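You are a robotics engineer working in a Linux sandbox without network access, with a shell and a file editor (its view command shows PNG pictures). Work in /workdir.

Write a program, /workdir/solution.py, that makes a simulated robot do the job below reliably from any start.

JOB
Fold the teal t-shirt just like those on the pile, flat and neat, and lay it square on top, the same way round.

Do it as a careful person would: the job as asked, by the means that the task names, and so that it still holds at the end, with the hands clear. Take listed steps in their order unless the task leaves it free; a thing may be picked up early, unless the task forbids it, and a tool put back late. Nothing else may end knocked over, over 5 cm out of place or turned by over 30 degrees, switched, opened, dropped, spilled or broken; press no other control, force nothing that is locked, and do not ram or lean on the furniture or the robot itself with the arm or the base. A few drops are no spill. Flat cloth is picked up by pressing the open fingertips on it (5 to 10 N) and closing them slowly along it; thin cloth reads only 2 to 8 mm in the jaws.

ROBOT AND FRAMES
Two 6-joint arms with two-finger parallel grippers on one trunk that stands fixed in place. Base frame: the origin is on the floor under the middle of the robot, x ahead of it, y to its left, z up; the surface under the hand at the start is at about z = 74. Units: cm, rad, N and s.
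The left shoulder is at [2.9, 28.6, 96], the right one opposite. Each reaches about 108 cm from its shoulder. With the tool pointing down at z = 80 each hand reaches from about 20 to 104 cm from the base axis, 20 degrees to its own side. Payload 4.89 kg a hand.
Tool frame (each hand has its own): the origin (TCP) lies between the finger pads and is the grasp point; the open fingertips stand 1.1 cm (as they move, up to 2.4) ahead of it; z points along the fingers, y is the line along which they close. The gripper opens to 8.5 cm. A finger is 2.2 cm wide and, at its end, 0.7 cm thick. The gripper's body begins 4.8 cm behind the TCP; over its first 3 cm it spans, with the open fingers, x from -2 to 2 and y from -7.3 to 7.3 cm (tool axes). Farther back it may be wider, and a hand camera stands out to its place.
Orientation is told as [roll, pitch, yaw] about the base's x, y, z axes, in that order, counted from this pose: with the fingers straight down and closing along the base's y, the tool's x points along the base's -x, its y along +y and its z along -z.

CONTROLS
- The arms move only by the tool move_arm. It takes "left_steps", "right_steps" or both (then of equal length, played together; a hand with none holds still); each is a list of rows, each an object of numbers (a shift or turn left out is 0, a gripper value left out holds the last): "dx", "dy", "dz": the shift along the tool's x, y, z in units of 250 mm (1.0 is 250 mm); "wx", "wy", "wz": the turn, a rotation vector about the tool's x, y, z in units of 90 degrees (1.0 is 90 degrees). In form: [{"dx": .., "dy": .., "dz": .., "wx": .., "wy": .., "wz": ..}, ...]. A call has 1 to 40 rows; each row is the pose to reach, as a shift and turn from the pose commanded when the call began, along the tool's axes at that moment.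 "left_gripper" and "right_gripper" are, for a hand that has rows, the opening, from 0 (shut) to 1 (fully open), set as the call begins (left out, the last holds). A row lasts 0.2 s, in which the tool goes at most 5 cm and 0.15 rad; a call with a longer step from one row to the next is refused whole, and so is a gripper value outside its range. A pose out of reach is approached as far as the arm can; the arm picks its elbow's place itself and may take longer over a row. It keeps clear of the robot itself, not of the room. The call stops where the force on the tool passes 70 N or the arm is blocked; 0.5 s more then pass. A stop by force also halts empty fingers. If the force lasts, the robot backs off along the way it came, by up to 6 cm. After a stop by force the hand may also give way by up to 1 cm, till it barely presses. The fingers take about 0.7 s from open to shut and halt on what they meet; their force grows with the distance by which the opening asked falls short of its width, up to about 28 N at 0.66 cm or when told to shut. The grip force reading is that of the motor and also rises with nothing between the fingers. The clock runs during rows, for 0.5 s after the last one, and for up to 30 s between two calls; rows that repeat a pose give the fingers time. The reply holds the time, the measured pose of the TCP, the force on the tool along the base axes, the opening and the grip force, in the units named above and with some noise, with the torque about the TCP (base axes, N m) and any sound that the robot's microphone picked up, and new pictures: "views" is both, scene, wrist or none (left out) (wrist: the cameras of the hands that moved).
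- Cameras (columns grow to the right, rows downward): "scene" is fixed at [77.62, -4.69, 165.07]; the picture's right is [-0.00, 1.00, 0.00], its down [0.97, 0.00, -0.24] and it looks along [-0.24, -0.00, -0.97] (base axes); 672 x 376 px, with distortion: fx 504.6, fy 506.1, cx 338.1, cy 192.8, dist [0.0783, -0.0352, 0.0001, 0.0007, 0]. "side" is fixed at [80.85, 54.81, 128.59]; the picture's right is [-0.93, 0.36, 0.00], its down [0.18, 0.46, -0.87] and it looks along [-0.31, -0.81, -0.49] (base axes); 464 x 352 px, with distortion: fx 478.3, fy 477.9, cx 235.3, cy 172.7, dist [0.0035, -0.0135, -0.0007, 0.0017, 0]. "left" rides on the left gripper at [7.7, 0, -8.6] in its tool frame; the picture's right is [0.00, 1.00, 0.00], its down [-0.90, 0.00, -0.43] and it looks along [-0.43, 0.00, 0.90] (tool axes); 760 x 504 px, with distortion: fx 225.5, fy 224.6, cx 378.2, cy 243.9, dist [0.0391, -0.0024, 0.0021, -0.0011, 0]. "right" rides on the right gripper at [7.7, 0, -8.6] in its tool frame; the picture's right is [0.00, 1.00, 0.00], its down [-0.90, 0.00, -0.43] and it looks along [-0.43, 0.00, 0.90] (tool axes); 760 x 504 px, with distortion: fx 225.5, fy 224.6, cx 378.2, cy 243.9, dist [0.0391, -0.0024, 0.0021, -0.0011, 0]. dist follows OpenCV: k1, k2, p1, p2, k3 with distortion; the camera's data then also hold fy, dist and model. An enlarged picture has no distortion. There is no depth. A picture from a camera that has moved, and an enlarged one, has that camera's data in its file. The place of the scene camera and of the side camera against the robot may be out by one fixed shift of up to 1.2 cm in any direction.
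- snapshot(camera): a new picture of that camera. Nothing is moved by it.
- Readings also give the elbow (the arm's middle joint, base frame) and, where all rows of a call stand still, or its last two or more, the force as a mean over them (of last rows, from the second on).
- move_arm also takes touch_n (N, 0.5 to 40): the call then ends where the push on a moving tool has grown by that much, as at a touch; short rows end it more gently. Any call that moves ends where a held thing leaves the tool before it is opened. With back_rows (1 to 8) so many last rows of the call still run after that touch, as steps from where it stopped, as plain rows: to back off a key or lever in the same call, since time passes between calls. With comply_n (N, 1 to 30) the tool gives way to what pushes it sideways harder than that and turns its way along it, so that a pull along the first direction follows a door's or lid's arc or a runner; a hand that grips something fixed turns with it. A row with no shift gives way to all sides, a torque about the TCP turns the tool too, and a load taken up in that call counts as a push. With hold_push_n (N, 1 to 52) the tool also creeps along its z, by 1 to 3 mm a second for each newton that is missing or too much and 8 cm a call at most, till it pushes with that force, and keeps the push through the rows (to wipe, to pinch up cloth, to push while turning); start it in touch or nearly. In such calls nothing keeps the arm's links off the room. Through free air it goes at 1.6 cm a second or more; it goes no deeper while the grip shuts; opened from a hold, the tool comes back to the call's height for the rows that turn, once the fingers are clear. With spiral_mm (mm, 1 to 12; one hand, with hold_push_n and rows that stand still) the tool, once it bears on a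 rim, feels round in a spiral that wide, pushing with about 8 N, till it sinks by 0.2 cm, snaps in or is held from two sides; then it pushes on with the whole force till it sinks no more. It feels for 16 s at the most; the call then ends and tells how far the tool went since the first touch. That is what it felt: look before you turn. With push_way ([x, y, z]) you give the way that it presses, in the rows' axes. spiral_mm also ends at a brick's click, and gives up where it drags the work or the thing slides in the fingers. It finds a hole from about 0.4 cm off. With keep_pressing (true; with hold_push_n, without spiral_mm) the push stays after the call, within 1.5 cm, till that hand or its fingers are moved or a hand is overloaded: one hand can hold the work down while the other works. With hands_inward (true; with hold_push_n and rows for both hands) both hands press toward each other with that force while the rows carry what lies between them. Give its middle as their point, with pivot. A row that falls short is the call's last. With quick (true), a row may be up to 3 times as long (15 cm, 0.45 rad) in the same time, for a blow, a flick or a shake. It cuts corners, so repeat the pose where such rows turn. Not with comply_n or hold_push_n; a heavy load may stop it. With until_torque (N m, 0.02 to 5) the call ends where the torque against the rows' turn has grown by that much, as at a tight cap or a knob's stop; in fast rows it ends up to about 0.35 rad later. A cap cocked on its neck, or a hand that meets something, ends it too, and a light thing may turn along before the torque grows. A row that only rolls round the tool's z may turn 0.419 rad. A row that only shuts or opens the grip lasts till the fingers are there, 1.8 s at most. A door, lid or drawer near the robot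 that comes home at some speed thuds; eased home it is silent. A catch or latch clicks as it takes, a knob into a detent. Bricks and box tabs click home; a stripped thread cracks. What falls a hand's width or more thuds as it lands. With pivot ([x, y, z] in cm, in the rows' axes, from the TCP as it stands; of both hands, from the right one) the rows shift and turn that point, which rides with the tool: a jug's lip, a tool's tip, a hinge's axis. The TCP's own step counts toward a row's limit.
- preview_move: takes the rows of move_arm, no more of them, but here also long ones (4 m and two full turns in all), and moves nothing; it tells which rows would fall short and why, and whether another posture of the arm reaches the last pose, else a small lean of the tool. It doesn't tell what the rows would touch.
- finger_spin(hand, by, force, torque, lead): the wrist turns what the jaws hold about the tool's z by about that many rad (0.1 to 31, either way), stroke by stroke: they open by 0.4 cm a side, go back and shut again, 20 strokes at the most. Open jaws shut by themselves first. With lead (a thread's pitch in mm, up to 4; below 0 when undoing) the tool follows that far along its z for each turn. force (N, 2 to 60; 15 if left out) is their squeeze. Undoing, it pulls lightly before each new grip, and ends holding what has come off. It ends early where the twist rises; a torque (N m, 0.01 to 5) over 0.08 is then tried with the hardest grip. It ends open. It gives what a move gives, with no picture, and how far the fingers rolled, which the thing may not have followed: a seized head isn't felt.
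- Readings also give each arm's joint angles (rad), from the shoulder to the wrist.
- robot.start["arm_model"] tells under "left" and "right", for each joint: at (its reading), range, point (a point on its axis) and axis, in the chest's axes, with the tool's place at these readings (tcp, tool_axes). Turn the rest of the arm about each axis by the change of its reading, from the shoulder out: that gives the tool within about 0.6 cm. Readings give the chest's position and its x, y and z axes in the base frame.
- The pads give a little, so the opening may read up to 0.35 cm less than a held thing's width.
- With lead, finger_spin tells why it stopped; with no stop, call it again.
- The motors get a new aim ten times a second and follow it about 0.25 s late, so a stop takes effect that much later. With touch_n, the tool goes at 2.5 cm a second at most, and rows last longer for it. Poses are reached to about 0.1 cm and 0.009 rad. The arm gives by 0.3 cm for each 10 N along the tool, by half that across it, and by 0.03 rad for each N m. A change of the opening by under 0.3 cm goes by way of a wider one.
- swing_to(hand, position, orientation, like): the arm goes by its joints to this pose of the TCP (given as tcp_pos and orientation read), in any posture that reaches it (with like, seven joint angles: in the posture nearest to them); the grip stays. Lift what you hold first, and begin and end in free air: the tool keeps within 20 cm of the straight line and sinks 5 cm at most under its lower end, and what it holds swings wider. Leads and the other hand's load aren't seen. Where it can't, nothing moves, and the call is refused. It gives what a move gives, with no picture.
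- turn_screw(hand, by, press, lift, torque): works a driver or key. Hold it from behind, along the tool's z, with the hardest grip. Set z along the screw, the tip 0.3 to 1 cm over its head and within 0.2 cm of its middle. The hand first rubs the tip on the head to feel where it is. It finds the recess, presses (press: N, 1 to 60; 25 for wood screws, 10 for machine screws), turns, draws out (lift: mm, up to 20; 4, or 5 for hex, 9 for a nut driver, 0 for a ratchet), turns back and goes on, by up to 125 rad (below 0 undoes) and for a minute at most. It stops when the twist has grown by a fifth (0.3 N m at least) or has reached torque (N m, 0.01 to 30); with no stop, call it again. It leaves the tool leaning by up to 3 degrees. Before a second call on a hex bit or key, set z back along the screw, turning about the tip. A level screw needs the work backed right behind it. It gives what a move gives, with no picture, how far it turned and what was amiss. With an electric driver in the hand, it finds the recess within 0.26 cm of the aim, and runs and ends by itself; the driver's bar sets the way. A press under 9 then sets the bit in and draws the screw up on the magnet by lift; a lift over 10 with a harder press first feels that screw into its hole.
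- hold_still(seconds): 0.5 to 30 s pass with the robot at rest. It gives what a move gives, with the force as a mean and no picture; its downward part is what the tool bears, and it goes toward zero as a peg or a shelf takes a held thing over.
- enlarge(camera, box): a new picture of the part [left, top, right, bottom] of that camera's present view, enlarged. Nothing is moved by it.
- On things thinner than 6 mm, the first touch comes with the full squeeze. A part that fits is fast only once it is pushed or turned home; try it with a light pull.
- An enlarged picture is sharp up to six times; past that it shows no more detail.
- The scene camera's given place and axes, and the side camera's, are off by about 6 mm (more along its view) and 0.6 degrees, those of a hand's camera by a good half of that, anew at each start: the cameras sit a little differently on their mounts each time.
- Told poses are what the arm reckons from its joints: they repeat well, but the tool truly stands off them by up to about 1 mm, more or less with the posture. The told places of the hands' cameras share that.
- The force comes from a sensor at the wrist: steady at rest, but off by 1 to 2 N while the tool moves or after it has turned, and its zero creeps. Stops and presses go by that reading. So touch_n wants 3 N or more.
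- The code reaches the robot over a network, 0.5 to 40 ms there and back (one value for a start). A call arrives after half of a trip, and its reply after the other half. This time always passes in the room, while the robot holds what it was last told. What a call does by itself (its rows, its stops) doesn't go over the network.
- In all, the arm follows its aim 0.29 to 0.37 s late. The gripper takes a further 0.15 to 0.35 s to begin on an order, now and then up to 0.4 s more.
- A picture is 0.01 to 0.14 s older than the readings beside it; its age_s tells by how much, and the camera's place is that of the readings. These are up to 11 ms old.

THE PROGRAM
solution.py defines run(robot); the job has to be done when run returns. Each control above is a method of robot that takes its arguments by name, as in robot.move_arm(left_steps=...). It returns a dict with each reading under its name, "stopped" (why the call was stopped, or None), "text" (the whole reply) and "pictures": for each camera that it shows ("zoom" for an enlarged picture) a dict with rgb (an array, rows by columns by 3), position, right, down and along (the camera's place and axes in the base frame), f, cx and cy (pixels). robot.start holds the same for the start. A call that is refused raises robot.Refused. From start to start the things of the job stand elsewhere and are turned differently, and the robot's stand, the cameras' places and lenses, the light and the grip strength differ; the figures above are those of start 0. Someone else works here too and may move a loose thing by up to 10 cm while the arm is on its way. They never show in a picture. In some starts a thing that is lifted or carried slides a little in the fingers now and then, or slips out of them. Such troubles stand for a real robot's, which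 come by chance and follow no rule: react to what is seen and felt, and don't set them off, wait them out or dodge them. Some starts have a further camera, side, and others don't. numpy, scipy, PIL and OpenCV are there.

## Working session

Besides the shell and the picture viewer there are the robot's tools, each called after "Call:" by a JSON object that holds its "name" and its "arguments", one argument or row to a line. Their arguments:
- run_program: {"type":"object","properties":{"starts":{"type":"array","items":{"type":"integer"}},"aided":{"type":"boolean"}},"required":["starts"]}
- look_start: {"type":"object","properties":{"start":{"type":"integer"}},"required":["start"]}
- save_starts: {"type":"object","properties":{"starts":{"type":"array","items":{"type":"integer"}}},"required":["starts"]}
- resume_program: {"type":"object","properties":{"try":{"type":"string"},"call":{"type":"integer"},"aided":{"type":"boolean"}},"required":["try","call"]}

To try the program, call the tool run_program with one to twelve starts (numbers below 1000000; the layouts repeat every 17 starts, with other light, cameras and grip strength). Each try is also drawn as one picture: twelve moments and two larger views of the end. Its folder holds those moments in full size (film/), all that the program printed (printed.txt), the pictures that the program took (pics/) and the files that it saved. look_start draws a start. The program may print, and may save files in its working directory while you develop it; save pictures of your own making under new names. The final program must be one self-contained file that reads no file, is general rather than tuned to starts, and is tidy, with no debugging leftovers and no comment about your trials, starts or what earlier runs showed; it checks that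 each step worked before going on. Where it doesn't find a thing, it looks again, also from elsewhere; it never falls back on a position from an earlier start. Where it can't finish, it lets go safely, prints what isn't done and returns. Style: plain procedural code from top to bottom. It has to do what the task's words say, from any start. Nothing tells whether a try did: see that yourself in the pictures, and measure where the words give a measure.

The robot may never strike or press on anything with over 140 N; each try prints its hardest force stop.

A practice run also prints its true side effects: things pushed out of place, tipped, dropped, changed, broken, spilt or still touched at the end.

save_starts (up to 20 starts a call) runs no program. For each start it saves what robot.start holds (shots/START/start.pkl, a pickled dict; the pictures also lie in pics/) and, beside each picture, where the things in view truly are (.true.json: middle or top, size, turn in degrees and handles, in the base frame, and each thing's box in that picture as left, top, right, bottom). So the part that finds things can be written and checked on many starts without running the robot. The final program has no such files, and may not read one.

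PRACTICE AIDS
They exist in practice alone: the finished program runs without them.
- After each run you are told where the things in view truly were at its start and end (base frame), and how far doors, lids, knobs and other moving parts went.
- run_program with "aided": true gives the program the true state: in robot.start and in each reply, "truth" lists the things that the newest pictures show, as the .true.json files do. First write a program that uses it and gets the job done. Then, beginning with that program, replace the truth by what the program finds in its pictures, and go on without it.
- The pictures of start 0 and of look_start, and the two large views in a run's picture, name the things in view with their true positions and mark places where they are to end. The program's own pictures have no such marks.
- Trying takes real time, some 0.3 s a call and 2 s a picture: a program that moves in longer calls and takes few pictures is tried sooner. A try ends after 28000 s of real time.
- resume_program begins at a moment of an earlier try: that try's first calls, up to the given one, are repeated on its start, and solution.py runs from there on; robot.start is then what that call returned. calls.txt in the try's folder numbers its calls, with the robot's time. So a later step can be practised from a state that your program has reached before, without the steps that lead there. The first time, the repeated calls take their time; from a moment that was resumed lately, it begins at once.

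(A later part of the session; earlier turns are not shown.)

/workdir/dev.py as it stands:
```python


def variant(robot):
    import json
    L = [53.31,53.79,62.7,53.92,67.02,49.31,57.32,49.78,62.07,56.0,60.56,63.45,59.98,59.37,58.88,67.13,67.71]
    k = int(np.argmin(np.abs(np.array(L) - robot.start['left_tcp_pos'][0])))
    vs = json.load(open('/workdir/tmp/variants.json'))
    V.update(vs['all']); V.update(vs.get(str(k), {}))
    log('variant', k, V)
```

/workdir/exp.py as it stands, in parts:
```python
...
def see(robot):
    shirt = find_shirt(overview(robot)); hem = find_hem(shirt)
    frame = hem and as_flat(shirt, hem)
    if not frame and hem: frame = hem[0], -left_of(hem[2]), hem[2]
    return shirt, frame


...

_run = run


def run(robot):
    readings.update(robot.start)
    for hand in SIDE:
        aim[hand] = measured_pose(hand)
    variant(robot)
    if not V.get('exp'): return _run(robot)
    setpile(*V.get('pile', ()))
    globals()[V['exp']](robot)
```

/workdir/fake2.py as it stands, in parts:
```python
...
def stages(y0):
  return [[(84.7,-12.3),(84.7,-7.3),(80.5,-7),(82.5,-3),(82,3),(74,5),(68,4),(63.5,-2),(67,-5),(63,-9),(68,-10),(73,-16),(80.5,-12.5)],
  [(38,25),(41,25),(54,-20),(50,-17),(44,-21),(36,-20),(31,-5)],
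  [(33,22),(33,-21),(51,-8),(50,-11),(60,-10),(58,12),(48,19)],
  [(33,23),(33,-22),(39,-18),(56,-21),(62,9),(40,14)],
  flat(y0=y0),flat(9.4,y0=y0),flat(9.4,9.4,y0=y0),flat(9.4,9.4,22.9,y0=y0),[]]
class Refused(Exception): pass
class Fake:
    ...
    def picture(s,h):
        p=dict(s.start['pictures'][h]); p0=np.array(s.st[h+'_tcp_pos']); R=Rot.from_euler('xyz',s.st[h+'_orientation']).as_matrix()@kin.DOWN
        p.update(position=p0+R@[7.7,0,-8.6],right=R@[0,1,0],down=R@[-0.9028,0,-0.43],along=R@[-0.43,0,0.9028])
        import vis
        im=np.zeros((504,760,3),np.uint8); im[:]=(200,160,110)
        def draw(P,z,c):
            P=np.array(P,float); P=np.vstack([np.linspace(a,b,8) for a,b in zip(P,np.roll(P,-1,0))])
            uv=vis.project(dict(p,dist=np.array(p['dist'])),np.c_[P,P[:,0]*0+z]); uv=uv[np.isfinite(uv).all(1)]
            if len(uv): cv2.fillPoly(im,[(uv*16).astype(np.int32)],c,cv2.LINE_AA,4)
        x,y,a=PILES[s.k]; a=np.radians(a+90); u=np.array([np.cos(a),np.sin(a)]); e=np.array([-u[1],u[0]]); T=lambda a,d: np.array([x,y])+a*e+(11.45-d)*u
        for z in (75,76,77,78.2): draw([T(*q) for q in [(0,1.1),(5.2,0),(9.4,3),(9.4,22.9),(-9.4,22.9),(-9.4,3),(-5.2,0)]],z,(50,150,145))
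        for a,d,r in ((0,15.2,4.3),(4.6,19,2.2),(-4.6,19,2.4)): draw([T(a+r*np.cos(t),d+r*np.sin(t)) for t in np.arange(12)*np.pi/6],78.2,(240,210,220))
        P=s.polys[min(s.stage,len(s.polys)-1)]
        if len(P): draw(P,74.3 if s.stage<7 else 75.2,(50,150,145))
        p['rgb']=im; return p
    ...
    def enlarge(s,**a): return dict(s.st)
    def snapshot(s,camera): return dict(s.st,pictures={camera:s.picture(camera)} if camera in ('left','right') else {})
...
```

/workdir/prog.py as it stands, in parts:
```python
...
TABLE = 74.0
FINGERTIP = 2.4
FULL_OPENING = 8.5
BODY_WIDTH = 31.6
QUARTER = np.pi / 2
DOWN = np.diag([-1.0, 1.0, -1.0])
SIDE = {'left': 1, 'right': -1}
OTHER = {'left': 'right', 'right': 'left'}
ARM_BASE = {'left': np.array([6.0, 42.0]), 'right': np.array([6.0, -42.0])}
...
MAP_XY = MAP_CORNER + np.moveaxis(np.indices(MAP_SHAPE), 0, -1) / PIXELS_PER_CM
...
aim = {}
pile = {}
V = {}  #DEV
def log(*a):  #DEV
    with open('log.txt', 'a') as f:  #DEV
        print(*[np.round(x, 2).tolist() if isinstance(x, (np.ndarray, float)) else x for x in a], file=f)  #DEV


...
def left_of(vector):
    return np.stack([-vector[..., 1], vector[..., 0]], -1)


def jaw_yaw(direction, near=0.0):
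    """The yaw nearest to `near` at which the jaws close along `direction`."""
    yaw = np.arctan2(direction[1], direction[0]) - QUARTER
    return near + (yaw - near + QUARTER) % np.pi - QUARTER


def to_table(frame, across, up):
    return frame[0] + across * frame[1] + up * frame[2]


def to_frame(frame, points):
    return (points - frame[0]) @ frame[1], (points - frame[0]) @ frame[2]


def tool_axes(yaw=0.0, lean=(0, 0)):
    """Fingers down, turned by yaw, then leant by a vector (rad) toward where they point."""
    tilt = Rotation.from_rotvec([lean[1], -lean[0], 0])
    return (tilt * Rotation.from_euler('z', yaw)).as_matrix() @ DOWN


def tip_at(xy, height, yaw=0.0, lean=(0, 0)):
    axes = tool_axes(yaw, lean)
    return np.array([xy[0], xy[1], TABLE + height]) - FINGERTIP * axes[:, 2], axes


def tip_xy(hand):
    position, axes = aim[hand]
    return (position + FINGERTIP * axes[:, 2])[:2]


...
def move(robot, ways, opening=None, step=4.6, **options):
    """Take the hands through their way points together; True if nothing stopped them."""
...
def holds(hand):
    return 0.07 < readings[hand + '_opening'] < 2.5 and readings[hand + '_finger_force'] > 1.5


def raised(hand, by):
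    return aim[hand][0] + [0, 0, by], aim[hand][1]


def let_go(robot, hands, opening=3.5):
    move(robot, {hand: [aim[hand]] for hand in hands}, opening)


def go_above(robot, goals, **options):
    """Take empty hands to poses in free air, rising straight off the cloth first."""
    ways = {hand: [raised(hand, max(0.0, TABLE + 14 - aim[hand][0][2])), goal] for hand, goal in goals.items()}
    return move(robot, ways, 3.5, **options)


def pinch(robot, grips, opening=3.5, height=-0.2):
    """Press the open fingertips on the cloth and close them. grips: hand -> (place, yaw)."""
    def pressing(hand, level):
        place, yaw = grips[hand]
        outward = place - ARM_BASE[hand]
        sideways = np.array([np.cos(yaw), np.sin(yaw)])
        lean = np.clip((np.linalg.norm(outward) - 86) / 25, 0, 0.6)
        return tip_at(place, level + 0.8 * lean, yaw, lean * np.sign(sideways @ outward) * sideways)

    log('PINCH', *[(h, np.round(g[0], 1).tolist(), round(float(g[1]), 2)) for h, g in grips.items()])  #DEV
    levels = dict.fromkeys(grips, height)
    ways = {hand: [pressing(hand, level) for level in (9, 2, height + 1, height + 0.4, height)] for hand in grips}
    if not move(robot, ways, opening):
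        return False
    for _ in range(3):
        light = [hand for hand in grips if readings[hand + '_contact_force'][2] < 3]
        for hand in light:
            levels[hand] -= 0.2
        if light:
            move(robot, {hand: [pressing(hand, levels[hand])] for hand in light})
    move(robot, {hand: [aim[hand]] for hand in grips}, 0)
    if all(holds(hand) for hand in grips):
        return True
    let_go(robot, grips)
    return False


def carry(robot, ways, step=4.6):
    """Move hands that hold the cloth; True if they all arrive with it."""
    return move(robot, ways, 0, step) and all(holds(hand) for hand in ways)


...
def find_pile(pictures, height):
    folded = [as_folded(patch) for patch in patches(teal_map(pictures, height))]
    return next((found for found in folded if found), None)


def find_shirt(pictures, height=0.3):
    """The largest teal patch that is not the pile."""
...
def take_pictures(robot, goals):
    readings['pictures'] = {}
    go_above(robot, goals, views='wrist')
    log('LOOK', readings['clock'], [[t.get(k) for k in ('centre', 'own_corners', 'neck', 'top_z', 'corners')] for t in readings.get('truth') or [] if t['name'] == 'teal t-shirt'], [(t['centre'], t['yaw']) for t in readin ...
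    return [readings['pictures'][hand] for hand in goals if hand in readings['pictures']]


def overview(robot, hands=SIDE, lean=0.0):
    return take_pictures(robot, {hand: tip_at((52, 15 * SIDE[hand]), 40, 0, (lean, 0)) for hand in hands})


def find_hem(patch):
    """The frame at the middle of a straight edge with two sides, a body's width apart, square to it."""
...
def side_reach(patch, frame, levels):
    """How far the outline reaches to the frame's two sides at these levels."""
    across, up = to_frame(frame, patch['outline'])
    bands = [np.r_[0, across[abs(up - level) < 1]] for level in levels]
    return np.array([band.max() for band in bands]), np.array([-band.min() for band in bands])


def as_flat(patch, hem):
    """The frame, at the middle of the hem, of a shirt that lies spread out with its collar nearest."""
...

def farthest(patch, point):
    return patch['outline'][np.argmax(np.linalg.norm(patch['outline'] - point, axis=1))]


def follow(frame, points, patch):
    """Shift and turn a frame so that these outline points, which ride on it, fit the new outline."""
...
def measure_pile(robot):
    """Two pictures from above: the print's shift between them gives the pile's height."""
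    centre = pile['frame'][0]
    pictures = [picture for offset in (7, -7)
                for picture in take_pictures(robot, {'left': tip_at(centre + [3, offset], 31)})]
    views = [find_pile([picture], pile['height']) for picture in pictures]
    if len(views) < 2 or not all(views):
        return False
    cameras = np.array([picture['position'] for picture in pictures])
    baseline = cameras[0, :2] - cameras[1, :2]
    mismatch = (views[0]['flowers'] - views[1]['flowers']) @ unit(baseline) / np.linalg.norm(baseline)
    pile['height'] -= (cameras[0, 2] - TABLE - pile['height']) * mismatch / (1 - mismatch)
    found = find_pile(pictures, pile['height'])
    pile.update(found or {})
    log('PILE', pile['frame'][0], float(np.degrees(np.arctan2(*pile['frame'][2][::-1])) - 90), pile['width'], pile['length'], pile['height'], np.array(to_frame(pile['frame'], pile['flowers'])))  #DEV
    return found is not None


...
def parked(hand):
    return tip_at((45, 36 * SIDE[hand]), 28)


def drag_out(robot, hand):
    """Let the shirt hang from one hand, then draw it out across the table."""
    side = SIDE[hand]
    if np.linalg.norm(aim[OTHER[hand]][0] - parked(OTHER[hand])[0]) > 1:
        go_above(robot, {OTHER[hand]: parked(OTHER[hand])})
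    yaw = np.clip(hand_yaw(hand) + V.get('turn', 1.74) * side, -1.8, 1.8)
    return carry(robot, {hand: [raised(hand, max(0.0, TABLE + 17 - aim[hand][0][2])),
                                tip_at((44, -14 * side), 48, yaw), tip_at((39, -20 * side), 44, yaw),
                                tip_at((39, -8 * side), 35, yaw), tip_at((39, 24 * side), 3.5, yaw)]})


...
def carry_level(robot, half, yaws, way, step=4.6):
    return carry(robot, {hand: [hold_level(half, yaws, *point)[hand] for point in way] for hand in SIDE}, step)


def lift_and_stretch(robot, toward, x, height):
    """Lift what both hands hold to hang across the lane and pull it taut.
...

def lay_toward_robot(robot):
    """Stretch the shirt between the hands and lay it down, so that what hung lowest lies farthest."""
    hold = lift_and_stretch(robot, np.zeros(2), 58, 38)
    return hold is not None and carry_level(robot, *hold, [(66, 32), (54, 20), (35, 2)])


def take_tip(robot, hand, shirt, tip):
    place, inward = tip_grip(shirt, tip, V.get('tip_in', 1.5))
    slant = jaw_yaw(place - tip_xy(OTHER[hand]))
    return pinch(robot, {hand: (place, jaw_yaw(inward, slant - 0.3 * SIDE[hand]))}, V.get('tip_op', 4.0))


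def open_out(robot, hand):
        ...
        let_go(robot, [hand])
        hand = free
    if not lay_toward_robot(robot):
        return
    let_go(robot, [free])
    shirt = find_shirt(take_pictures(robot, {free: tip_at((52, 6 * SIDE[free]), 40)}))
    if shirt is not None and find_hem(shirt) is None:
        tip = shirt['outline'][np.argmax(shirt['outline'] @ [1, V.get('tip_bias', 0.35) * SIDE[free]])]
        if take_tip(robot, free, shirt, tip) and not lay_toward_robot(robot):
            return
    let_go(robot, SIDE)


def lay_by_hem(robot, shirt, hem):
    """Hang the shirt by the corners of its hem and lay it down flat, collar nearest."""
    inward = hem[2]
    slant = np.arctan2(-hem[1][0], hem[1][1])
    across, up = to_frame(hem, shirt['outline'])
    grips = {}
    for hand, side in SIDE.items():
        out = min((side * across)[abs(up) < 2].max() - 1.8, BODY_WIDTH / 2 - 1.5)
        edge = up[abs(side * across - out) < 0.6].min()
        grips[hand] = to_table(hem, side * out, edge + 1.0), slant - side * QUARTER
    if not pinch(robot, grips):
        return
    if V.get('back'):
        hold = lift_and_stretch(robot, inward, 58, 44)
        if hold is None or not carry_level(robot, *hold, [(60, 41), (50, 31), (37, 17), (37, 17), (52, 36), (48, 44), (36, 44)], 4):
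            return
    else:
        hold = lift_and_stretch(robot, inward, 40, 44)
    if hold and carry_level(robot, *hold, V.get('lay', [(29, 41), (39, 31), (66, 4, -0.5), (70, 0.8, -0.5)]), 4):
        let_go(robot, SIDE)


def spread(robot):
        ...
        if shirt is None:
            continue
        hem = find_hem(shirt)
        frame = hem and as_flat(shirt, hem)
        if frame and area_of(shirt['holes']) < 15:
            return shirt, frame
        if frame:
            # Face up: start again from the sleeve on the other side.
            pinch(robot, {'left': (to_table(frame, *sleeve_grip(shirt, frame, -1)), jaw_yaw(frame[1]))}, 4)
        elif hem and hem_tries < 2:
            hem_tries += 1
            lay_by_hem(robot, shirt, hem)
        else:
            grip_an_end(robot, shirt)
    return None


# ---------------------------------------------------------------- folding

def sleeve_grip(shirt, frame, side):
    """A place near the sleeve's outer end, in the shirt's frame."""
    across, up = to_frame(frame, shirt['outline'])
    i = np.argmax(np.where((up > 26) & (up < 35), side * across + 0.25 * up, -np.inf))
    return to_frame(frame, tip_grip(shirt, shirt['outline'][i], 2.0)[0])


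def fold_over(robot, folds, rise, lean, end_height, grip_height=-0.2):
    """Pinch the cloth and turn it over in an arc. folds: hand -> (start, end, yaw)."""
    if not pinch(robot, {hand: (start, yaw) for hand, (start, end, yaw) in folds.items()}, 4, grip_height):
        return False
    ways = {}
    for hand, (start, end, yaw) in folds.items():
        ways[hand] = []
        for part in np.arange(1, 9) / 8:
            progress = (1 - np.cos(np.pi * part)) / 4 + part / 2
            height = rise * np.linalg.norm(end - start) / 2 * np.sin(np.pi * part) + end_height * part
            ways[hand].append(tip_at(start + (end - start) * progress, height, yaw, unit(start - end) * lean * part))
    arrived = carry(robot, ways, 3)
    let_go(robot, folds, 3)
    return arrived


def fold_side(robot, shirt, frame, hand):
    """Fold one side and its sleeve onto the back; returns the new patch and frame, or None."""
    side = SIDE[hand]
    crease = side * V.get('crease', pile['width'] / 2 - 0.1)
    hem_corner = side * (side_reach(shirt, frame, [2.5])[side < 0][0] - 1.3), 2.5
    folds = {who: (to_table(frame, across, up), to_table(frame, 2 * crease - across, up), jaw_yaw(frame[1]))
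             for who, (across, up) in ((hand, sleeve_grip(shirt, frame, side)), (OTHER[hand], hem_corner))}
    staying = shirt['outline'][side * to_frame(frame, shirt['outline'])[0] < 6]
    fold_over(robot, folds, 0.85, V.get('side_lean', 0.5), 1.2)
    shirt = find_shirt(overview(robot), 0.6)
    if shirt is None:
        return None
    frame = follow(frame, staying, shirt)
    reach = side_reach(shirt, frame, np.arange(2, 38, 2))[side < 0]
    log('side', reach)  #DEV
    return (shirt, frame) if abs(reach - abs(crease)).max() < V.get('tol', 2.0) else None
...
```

View /workdir/tmp/a.png

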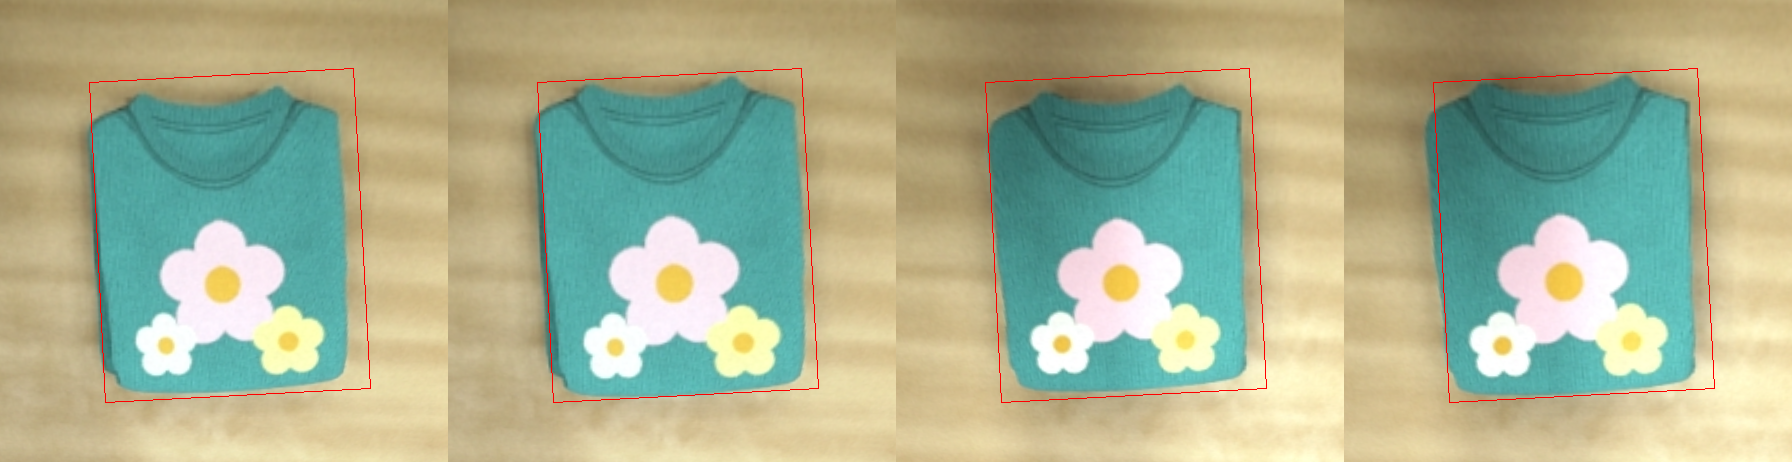

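```bash
cd /workdir; python3 - <<'E'
s=open('prog.py').read()
def rep(a,b,n=1):
    global s
    assert s.count(a)>=1,a
    s=s.replace(a,b)
rep('''def raised(hand, by):
    return aim[hand][0] + [0, 0, by], aim[hand][1]
''','''def shifted(hand, by):
    return aim[hand][0] + by, aim[hand][1]
''')
rep('''    """Take empty hands to poses in free air, rising straight off the cloth first."""
    ways = {hand: [raised(hand, max(0.0, TABLE + 14 - aim[hand][0][2])), goal] for hand, goal in goals.items()}
''','''    """Take empty hands to poses in free air, first drawing the fingers back off the cloth."""
    ways = {}
    for hand, goal in goals.items():
        rise = max(0.0, TABLE + 14 - aim[hand][0][2])
        back = -min(rise, 3) * aim[hand][1][:, 2]
        ways[hand] = [shifted(hand, back), shifted(hand, [back[0], back[1], rise]), goal] if rise else [goal]
''')
rep("[raised(hand, max(0.0, TABLE + 17 - aim[hand][0][2])),","[shifted(hand, [0, 0, max(0.0, TABLE + 17 - aim[hand][0][2])]),")
rep('''def pinch(robot, grips, opening=3.5, height=-0.2):
    """Press the open fingertips on the cloth and close them. grips: hand -> (place, yaw)."""''','''def pinch(robot, grips, opening=3.5, height=-0.2, inward=(0, 0)):
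    """Press the open fingertips on the cloth and close them. grips: hand -> (place, yaw).

    With `inward`, the finger on that side stands still, so the rest of the cloth stays put.
    """''')
rep("    move(robot, {hand: [aim[hand]] for hand in grips}, 0)\n","    move(robot, {hand: [shifted(hand, np.r_[inward, 0] * opening / 2)] for hand in grips}, 0, step=1)\n")
rep("def farthest(patch, point):",'''def outermost(patch, frame, side, slope, low, high):
    """The place 1 cm inside the outline, between two levels, that lies farthest out to this side."""
    points = MAP_XY[patch['depth'] > 1]
    across, up = to_frame(frame, points)
    return points[np.argmax(np.where((up > low) & (up < high), side * across + slope * up, -np.inf))]


def farthest(patch, point):''')
rep("""    found = find_pile(pictures, pile['height'])
    pile.update(found or {})
""","""    found = find_pile(pictures, pile['height'] - ROUNDING)
    pile.update(found or {}, flowers=np.mean([view['flowers'] for view in views], 0))
""")
rep("QUARTER = np.pi / 2","ROUNDING = 1.7\nRIGHT_REACH = 108.5\nQUARTER = np.pi / 2")
i=s.index('def lay_toward_robot'); j=s.index('def take_tip')
s=s[:i]+'''def lay_toward_robot(robot):
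    """Stretch the shirt between the hands and lay it down, so that what hung lowest lies farthest."""
    hold = lift_and_stretch(robot, np.zeros(2), 58, 38)
    return hold is not None and carry_level(robot, *hold, [(66, 32), (54, 20), (35, 2)])


def lay_away(robot):  #DEV
    hold = lift_and_stretch(robot, np.zeros(2), 42, 38)  #DEV
    return hold is not None and carry_level(robot, *hold, [(31, 31), (43, 19), (61, 6)])  #DEV


'''+s[j:]
rep("if take_tip(robot, free, shirt, tip) and not lay_toward_robot(robot):","if take_tip(robot, free, shirt, tip) and not (lay_away if V.get('away') else lay_toward_robot)(robot):")
rep("    if V.get('back'):","    if V.get('back') and inward[0] < 0:")
rep("to_table(frame, *sleeve_grip(shirt, frame, -1))","outermost(shirt, frame, -1, 0.25, 26, 35)")
i=s.index('# ---------------------------------------------------------------- folding')
s=s[:i]+'''# ---------------------------------------------------------------- folding

def look_flat(robot):
    shirt = find_shirt(overview(robot))
    hem = shirt and find_hem(shirt)
    frame = hem and as_flat(shirt, hem)
    return frame and (shirt, frame)


def smooth_sleeves(robot, shirt, frame):
    """Draw curled sleeves out sideways; returns the new patch and frame, or None."""
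    for _ in range(V.get('pulls', 2)):
        ends = {hand: outermost(shirt, frame, side, V.get('pull_slope', 0.0), 26.5, 33) for hand, side in SIDE.items()}
        reach = {hand: abs(to_frame(frame, end)[0]) for hand, end in ends.items()}
        log('sleeves', reach)  #DEV
        if min(reach.values()) > V.get('sleeve_ok', 20.5):
            break
        yaw = jaw_yaw(frame[1])
        if not pinch(robot, {hand: (end + 0.3 * SIDE[hand] * frame[1], yaw) for hand, end in ends.items()}, 3):
            break
        lifted = {hand: to_table(frame, side * reach[hand], 31) for hand, side in SIDE.items()}
        carry(robot, {hand: [tip_at(tip_xy(hand), 2.5, yaw), tip_at(lifted[hand], 2.5, yaw)] for hand in SIDE})
        move(robot, {hand: [tip_at(to_table(frame, side * 26, 31), 1.0, yaw)] for hand, side in SIDE.items()}, touch_n=3)
        let_go(robot, SIDE)
        flat = look_flat(robot)
        robot.enlarge(camera='left', box=[120, 0, 560, 290])  #DEV
        if not flat:
            return None
        shirt, frame = flat
    return shirt, frame


def fold_over(robot, grips, crease, inward, opening, lean):
    """Pinch the cloth and turn it over the crease in an arc. grips: hand -> (place, yaw, height at the end)."""
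    if not pinch(robot, {hand: grip[:2] for hand, grip in grips.items()}, opening, inward=inward):
        return False
    ways = {}
    for hand, (place, yaw, end_height) in grips.items():
        start = place + inward * opening / 2
        radius = (crease - start) @ inward
        ways[hand] = [tip_at(start + inward * radius * ((1 - np.cos(np.pi * part)) / 2 + part),
                             V.get('rise', 0.8) * radius * np.sin(np.pi * part) + end_height * np.sqrt(part), yaw, -inward * lean * part)
                      for part in np.arange(1, 9) / 8]
    arrived = carry(robot, ways, 3)
    let_go(robot, grips, 3)
    return arrived


def fold_side(robot, shirt, frame, hand):
    """Fold one side and its sleeve onto the back; returns the new patch and frame, or None."""
    side = SIDE[hand]
    crease = pile['width'] / 2 + V.get('crease', 0.3)
    yaw = jaw_yaw(frame[1])
    grips = {hand: (outermost(shirt, frame, side, 0.25, 26, 35), yaw, 1.8),
             OTHER[hand]: (outermost(shirt, frame, side, -0.5, 1.5, 4), yaw, 1.0)}
    staying = shirt['outline'][side * to_frame(frame, shirt['outline'])[0] < 6]
    fold_over(robot, grips, to_table(frame, side * crease, 0), -side * frame[1], V.get('side_op', 3.0), V.get('side_lean', 0.5))
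    shirt = find_shirt(overview(robot), 0.6)
    if shirt is None:
        return None
    frame = follow(frame, staying, shirt)
    reach = side_reach(shirt, frame, np.arange(2, 38, 2))[side < 0]
    log('side', reach)  #DEV
    return (shirt, frame) if abs(reach - crease).max() < V.get('tol', 2.0) else None


def fold_hem_up(robot, shirt, frame):
    """Fold the strip in two, hem onto the shoulders; returns the packet's frame, width and length, or None."""
    across, up = to_frame(frame, shirt['outline'])
    crease = to_table(frame, 0, up.max() - pile['length'] - V.get('longer', 0.4))
    left, right = side_reach(shirt, frame, [2.5])
    half = max((left[0] + right[0]) / 2 - 2, 6.5)
    grips = {}
    for hand, side in SIDE.items():
        out = (left[0] - right[0]) / 2 + side * half
        edge = np.min(up[abs(across - out) < 1], initial=2.0)
        grips[hand] = to_table(frame, out, edge + 0.9), jaw_yaw(frame[2], -side * QUARTER), 2.4
    fold_over(robot, grips, crease, frame[2], V.get('cross_op', 3.5), V.get('cross_lean', 0.5))
    packet = find_shirt(overview(robot), 1.2)
    if packet is None:
        return None
    across, up = to_frame(frame, packet['outline'])
    left, right = side_reach(packet, frame, np.linspace(up.min() + 3, up.max() - 6, 6))
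    length = np.ptp(up)
    log('packet', length, left, right, float(np.ptp(across)))  #DEV
    if abs(length - pile['length']) > V.get('tol', 2.0) or abs(np.ptp(across) - pile['width']) > V.get('tol', 2.0) + 0.3:
        return None
    middle = (left - right)[0] / 2
    edge = np.median(up[(abs(across - middle) < 7) & (up < up.min() + 4)])
    return (to_table(frame, middle, edge), frame[1], frame[2]), (left + right)[0], up.max() - edge


# ---------------------------------------------------------------- laying it on the pile

def slide_pile(robot, by):
    """Push the pile along its length, with the left hand's open fingers against its lowest shirt."""
    frame = pile['frame']
    way = np.sign(by)
    start = -way * (pile['length'] / 2 + 1)

    def pushing(up, height):
        return tip_at(to_table(frame, 0, up), height, jaw_yaw(frame[1]), (0.3 if way > 0 else -0.1) * frame[2])

    go_above(robot, {'left': pushing(start - 4 * way, 14)})
    move(robot, {'left': [pushing(start - 4 * way, 0.8)]}, FULL_OPENING)
    move(robot, {'left': [pushing(start + by, 0.8), pushing(start + by - 2 * way, 0.8)]}, step=1.5)
    pile['frame'] = to_table(frame, 0, by), frame[1], frame[2]
    pile['flowers'] = pile['flowers'] + by * frame[2]


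def out_of_reach():
    """How far the pile must come, along its length, for the right hand to get over its far corner."""
    corner = to_table(pile['frame'], 2.5 - pile['width'] / 2, pile['length'] / 2 - 1.5) - ARM_BASE['right']
    return max(0.0, corner @ pile['frame'][2] - np.sqrt(RIGHT_REACH ** 2 - (corner @ pile['frame'][1]) ** 2))


def scoop(robot, frame, half):
    """Slide one finger of each hand under a corner of the packet's folded edge and close on it."""
    def lower_fingers(way):
        ways = {}
        for hand, side in SIDE.items():
            inward = np.cos(SLANT) * frame[2] - side * np.sin(SLANT) * frame[1]
            ways[hand] = []
            for short, height, half_opening in way:
                position, axes = tip_at(to_table(frame, side * half, BITE) - short * inward, height,
                                        jaw_yaw(inward, -side * QUARTER), 0.75 * inward)
                ways[hand].append((position + axes[:, 1] * np.sign(axes[2, 1]) * (half_opening + 0.7), axes))
        return ways

    move(robot, lower_fingers([(6.5, 9, 2.2)]), 4.4)
    move(robot, lower_fingers([(6, 0.3, 2.2), (4.5, 0, 2.2), (0, 0, 2.2)]), step=2)
    move(robot, lower_fingers([(0, 0, half_opening) for half_opening in (2.2, 2.2, 1.5, 0.8, 0.6, 0.6)]), 0)
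    return all(holds(hand) for hand in SIDE)


def packet_ways(middle, forward, half, way):
    """Both hands on the corners of the packet's folded edge. way: (ahead of middle, height, lean) for each point."""
    ways = {}
    for hand, side in SIDE.items():
        ways[hand] = []
        for ahead, height, lean in way:
            axes = tool_axes(jaw_yaw(forward, -side * QUARTER), lean * forward) @ Rotation.from_euler('y', -SLANT).as_matrix()
            tip = np.r_[middle + ahead * forward + side * half * left_of(forward), TABLE + height]
            ways[hand].append((tip - FINGERTIP * axes[:, 2], axes))
    return ways


def lay_on_pile(robot, frame, width, length):
    """Hang the packet by its folded edge and lay it on the pile, which turns its front up."""
    half = width / 2 - V.get('corner_in', 2.5)
    if not scoop(robot, frame, half):
        return False
    half += V.get('taut', -0.2)
    top = pile['height']
    hanging = length - BITE
    clear = top + hanging + 3.5
    if not carry(robot, packet_ways(frame[0], -frame[2], half, [(-4, 6, -0.7), (-9, 14, -0.4), (-14, clear, 0)]), 3):
        return False
    centre, _, forward = pile['frame']
    far, near = length / 2 + V.get('over', -1.0), length / 2 - hanging
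    if not carry(robot, packet_ways(centre, forward, half, [(far - 10, clear, 0.8), (far, clear - 2, 1.2)]), 3.5):
        return False
    if V.get('film'): robot.snapshot(camera='scene')  #DEV
    way = [(far, top + hanging - 1.5, 1.2), (far - 4, top + hanging - 6, 1.15), (near + 2.5, top + 3.5, 0.9), (near, top + 1.4, 0.8)]
    arrived = carry(robot, packet_ways(centre, forward, half, way), 2.5)
    if V.get('film'): robot.snapshot(camera='scene')  #DEV
    let_go(robot, SIDE, 2.5)
    move(robot, packet_ways(centre, forward, half + 2, [(near - 5, top + 1.8, 0.7), (near - 5, top + 10, 0.3)]))
    go_above(robot, {'right': parked('right')})
    return arrived


def check_pile(robot):
    pictures = take_pictures(robot, {'left': tip_at(pile['frame'][0] + [3, 0], 34)})
    found = find_pile(pictures, pile['height'] + 1)
    robot.enlarge(camera='left', box=[250, 60, 510, 290])  #DEV
    if found is None:
        return False
    log('END', found['width'], found['length'], np.array(to_frame(pile['frame'], found['frame'][0])), np.array(to_frame(pile['frame'], found['flowers'])))  #DEV
    return True


def finish(robot, shirt, frame):
    flat = smooth_sleeves(robot, shirt, frame)
    if flat is None:
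        return 'sleeves'
    shirt, frame = flat
    for hand in SIDE:
        folded = fold_side(robot, shirt, frame, hand)
        if folded is None:
            return 'side'
        shirt, frame = folded
    robot.enlarge(camera='left', box=[170, 0, 470, 290])  #DEV
    packet = fold_hem_up(robot, shirt, frame)
    if packet is None:
        return 'cross'
    robot.enlarge(camera='left', box=[200, 0, 460, 200])  #DEV
    measure_pile(robot)
    drawn_in = out_of_reach() + V.get('force_slide', 0)
    if drawn_in:
        slide_pile(robot, -drawn_in - 1)
        measure_pile(robot)
    go_above(robot, {hand: tip_at(packet[0][0] + [8, 16 * side], 22, -side * 0.9) for hand, side in SIDE.items()})
    if not lay_on_pile(robot, *packet):
        return 'carry'
    neat = check_pile(robot)
    if drawn_in:
        slide_pile(robot, drawn_in + 1)
        neat = check_pile(robot)
    return 'done' if neat else 'not neat'


'''+s[s.index('def run(robot):'):]
rep("RIGHT_REACH = 108.5","RIGHT_REACH = 108.5\nSLANT = 0.6\nBITE = 2.4")
open('prog.py','w').write(s)
s=open('exp.py').read()
s=s.replace("_run = run",'''def exp7(robot):
    pile.update(width=18.4, length=22.2)
    print(finish(robot, *see(robot)))


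_run = run''')
open('exp.py','w').write(s)
s=open('fake2.py').read()
s=s.replace("flat(y0=y0),flat(9.4,y0=y0)","flat(y0=y0),flat(y0=y0),flat(y0=y0),flat(9.4,y0=y0)").replace("s.stage<7","s.stage<9")
open('fake2.py','w').write(s)
E
cat prog.py dev.py exp.py > solution.py; echo '{"all":{"tol":6}}' > tmp/variants.json; time python3 fake2.py 0,1,3,4,8,9,13,14,16
```

```text
done 159.90000000000012
0 71 calls
call 61 stage 9 left short by 1.9 [96. 51. 90.] [-0.25  1.32  0.03  1.3   1.55  0.13]
call 62 stage 9 left short by 1.2 [96. 51. 77.] [-0.25  1.48  0.03  1.42  1.56  0.13]
done 179.2000000000001
1 80 calls
call 67 stage 10 left short by 1.4 [68. 42. 81.] [-0.55  0.63  1.88  2.17  0.67 -3.05]
call 68 stage 10 left short by 1.1 [68. 42. 81.] [-0.55  0.63  1.88  2.17  0.67 -3.05]
call 69 stage 10 left short by 1.9 [65. 46. 90.] [-0.51  0.49  1.62  1.67  1.06 -2.83]
done 160.1000000000001
3 71 calls
call 71 stage 10 right short by 2.8 [ 84.  36. 101.] [ 0.7   1.53  0.03  2.82  1.75 -1.29]
call 72 stage 10 right short by 2.8 [65. 39. 81.] [ 0.85  1.31  0.79  3.05  1.75 -0.94]
done 179.20000000000013
4 80 calls
call 71 stage 10 right short by 2.9 [ 82.  39. 101.] [ 0.62  1.52  0.03  2.8   1.23 -1.47]
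call 72 stage 10 right short by 2.8 [65. 33. 81.] [ 0.67  1.16  1.12  3.2   1.22 -1.33]
done 177.20000000000007
8 80 calls
done 161.1000000000001
9 71 calls
call 67 stage 10 left short by 0.4 [53. 44. 81.] [-0.8   0.4   2.39  2.46  0.66 -3.05]
call 68 stage 10 left short by 0.3 [53. 44. 81.] [-0.8   0.4   2.39  2.46  0.66 -3.05]
call 69 stage 10 left short by 1.7 [50. 47. 90.] [-0.75  0.11  2.15  1.85  1.04 -2.79]
done 158.7000000000001
13 71 calls
call 67 stage 10 left short by 2.9 [47. 58. 81.] [-1.13  0.35  2.44  2.45  0.71 -3.05]
call 68 stage 10 left short by 2.8 [47. 58. 81.] [-1.13  0.35  2.44  2.45  0.71 -3.05]
call 69 stage 10 left short by 4.2 [43. 60. 90.] [-1.11  0.08  2.18  1.79  1.08 -2.89]
done 161.1000000000001
14 71 calls
call 71 stage 10 right short by 4.5 [ 83.  40. 101.] [ 0.61  1.52  0.03  2.79  1.19 -1.49]
call 72 stage 10 right short by 4.5 [66. 33. 81.] [ 0.65  1.19  1.07  3.15  1.16 -1.38]
done 177.60000000000008
16 80 calls
real	1m9.023s
user	1m6.432s
sys	0m2.271s
```

```bash
cd /workdir; python3 - <<'E'
s=open('prog.py').read()
def rep(a,b,n=1):
    global s
    assert s.count(a)>=1,a
    s=s.replace(a,b)
rep("jaw_yaw(inward, -side * QUARTER), 0.75 * inward)","jaw_yaw(inward, QUARTER), 0.75 * inward)")
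rep("tool_axes(jaw_yaw(forward, -side * QUARTER), lean * forward) @ Rotation.from_euler('y', -SLANT).as_matrix()","tool_axes(jaw_yaw(forward, QUARTER), lean * forward) @ Rotation.from_euler('y', side * SLANT).as_matrix()")
rep("tip_at(packet[0][0] + [8, 16 * side], 22, -side * 0.9)","tip_at(packet[0][0] + [8, 16 * side], 22, QUARTER + side * SLANT)")
rep("(0.3 if way > 0 else -0.1) * frame[2])","(0.3 if way > 0 else 0.05) * frame[2])")
rep("pushing(start - 4 * way, 14)","pushing(start - 3 * way, 9)")
rep("pushing(start - 4 * way, 0.8)","pushing(start - 3 * way, 0.8)")
open('prog.py','w').write(s)
E
cat prog.py dev.py exp.py > solution.py; python3 fake2.py 0,1,3,9,13,14,10; grep "t=" tmp/log.txt | tail -14 | cut -c1-150;  tail -3 runs/018_start5/calls.txt | cut -c1-150
```

```text
done 161.5000000000001
0 71 calls
done 181.40000000000015
1 80 calls
done 160.3000000000001
3 71 calls
done 161.9000000000001
9 71 calls
done 159.50000000000009
13 71 calls
done 162.7000000000001
14 71 calls
call 69 stage 10 left short by 2.4 [45. 39. 90.] [-0.72 -0.26  2.68  2.57  0.92  1.32]
done 161.3000000000001
10 71 calls
t=127.6  ('l', [52.01, 14.98, 116.4], [0, 0, 7], 3.5, 0) ('r', [52.02, -15.0, 116.4], [0, 0, 7], 3.5, 0)
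t=129.7  ('l', [65.97, 44.38, 107.4], [0, 0, 7], 3.5, 0)
t=131.0  ('l', [65.97, 30.38, 107.4], [0, 0, 7], 3.5, 0)
t=134.7  ('l', [60.26, 16.0, 98.4], [0, 0, 7], 3.5, 0) ('r', [60.27, -15.98, 98.4], [0, 0, 7], 3.5, 0)
t=136.4  ('l', [54.75, 10.42, 86.73], [0, 0, 7], 4.4, 0) ('r', [54.9, -10.36, 86.73], [0, 0, 7], 4.4, 0)
t=138.7  ('l', [49.41, 6.71, 77.73], [0, 0, 7], 4.4, 0) ('r', [49.51, -6.73, 77.73], [0, 0, 7], 4.4, 0)
t=141.4  ('l', [50.37, 7.38, 76.64], [0, 0, 7], 0.3, 20) ('r', [50.48, -7.38, 76.64], [0, 0, 7], 0.3, 20)
t=144.7  ('l', [38.2, 8.07, 103.85], [0, 0, 7], 0.3, 20) ('r', [38.32, -8.23, 103.85], [0, 0, 7], 0.3, 20)
t=148.6  ('l', [66.35, 48.56, 100.59], [0, 0, 7], 0.3, 20) ('r', [74.28, 34.32, 100.59], [0, 0, 7], 0.3, 20)
t=151.9  ('l', [50.0, 39.48, 81.03], [0, 0, 7], 0.3, 20) ('r', [57.93, 25.24, 81.03], [0, 0, 7], 0.3, 20)
t=152.6  ('l', [50.0, 39.48, 81.03], [0, 0, 7], 2.5, 0) ('r', [57.93, 25.24, 81.03], [0, 0, 7], 2.5, 0)
t=154.1  ('l', [45.39, 39.21, 90.14], [0, 0, 7], 2.5, 0) ('r', [55.26, 21.47, 90.14], [0, 0, 7], 2.5, 0)
t=157.8  ('r', [45.01, -35.99, 104.4], [0, 0, 7], 3.5, 0)
t=161.3  ('l', [65.95, 37.34, 110.4], [0, 0, 7], 3.5, 0)
29 72.6 s move_arm
30 75.4 s move_arm
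31 75.5 s enlarge
```

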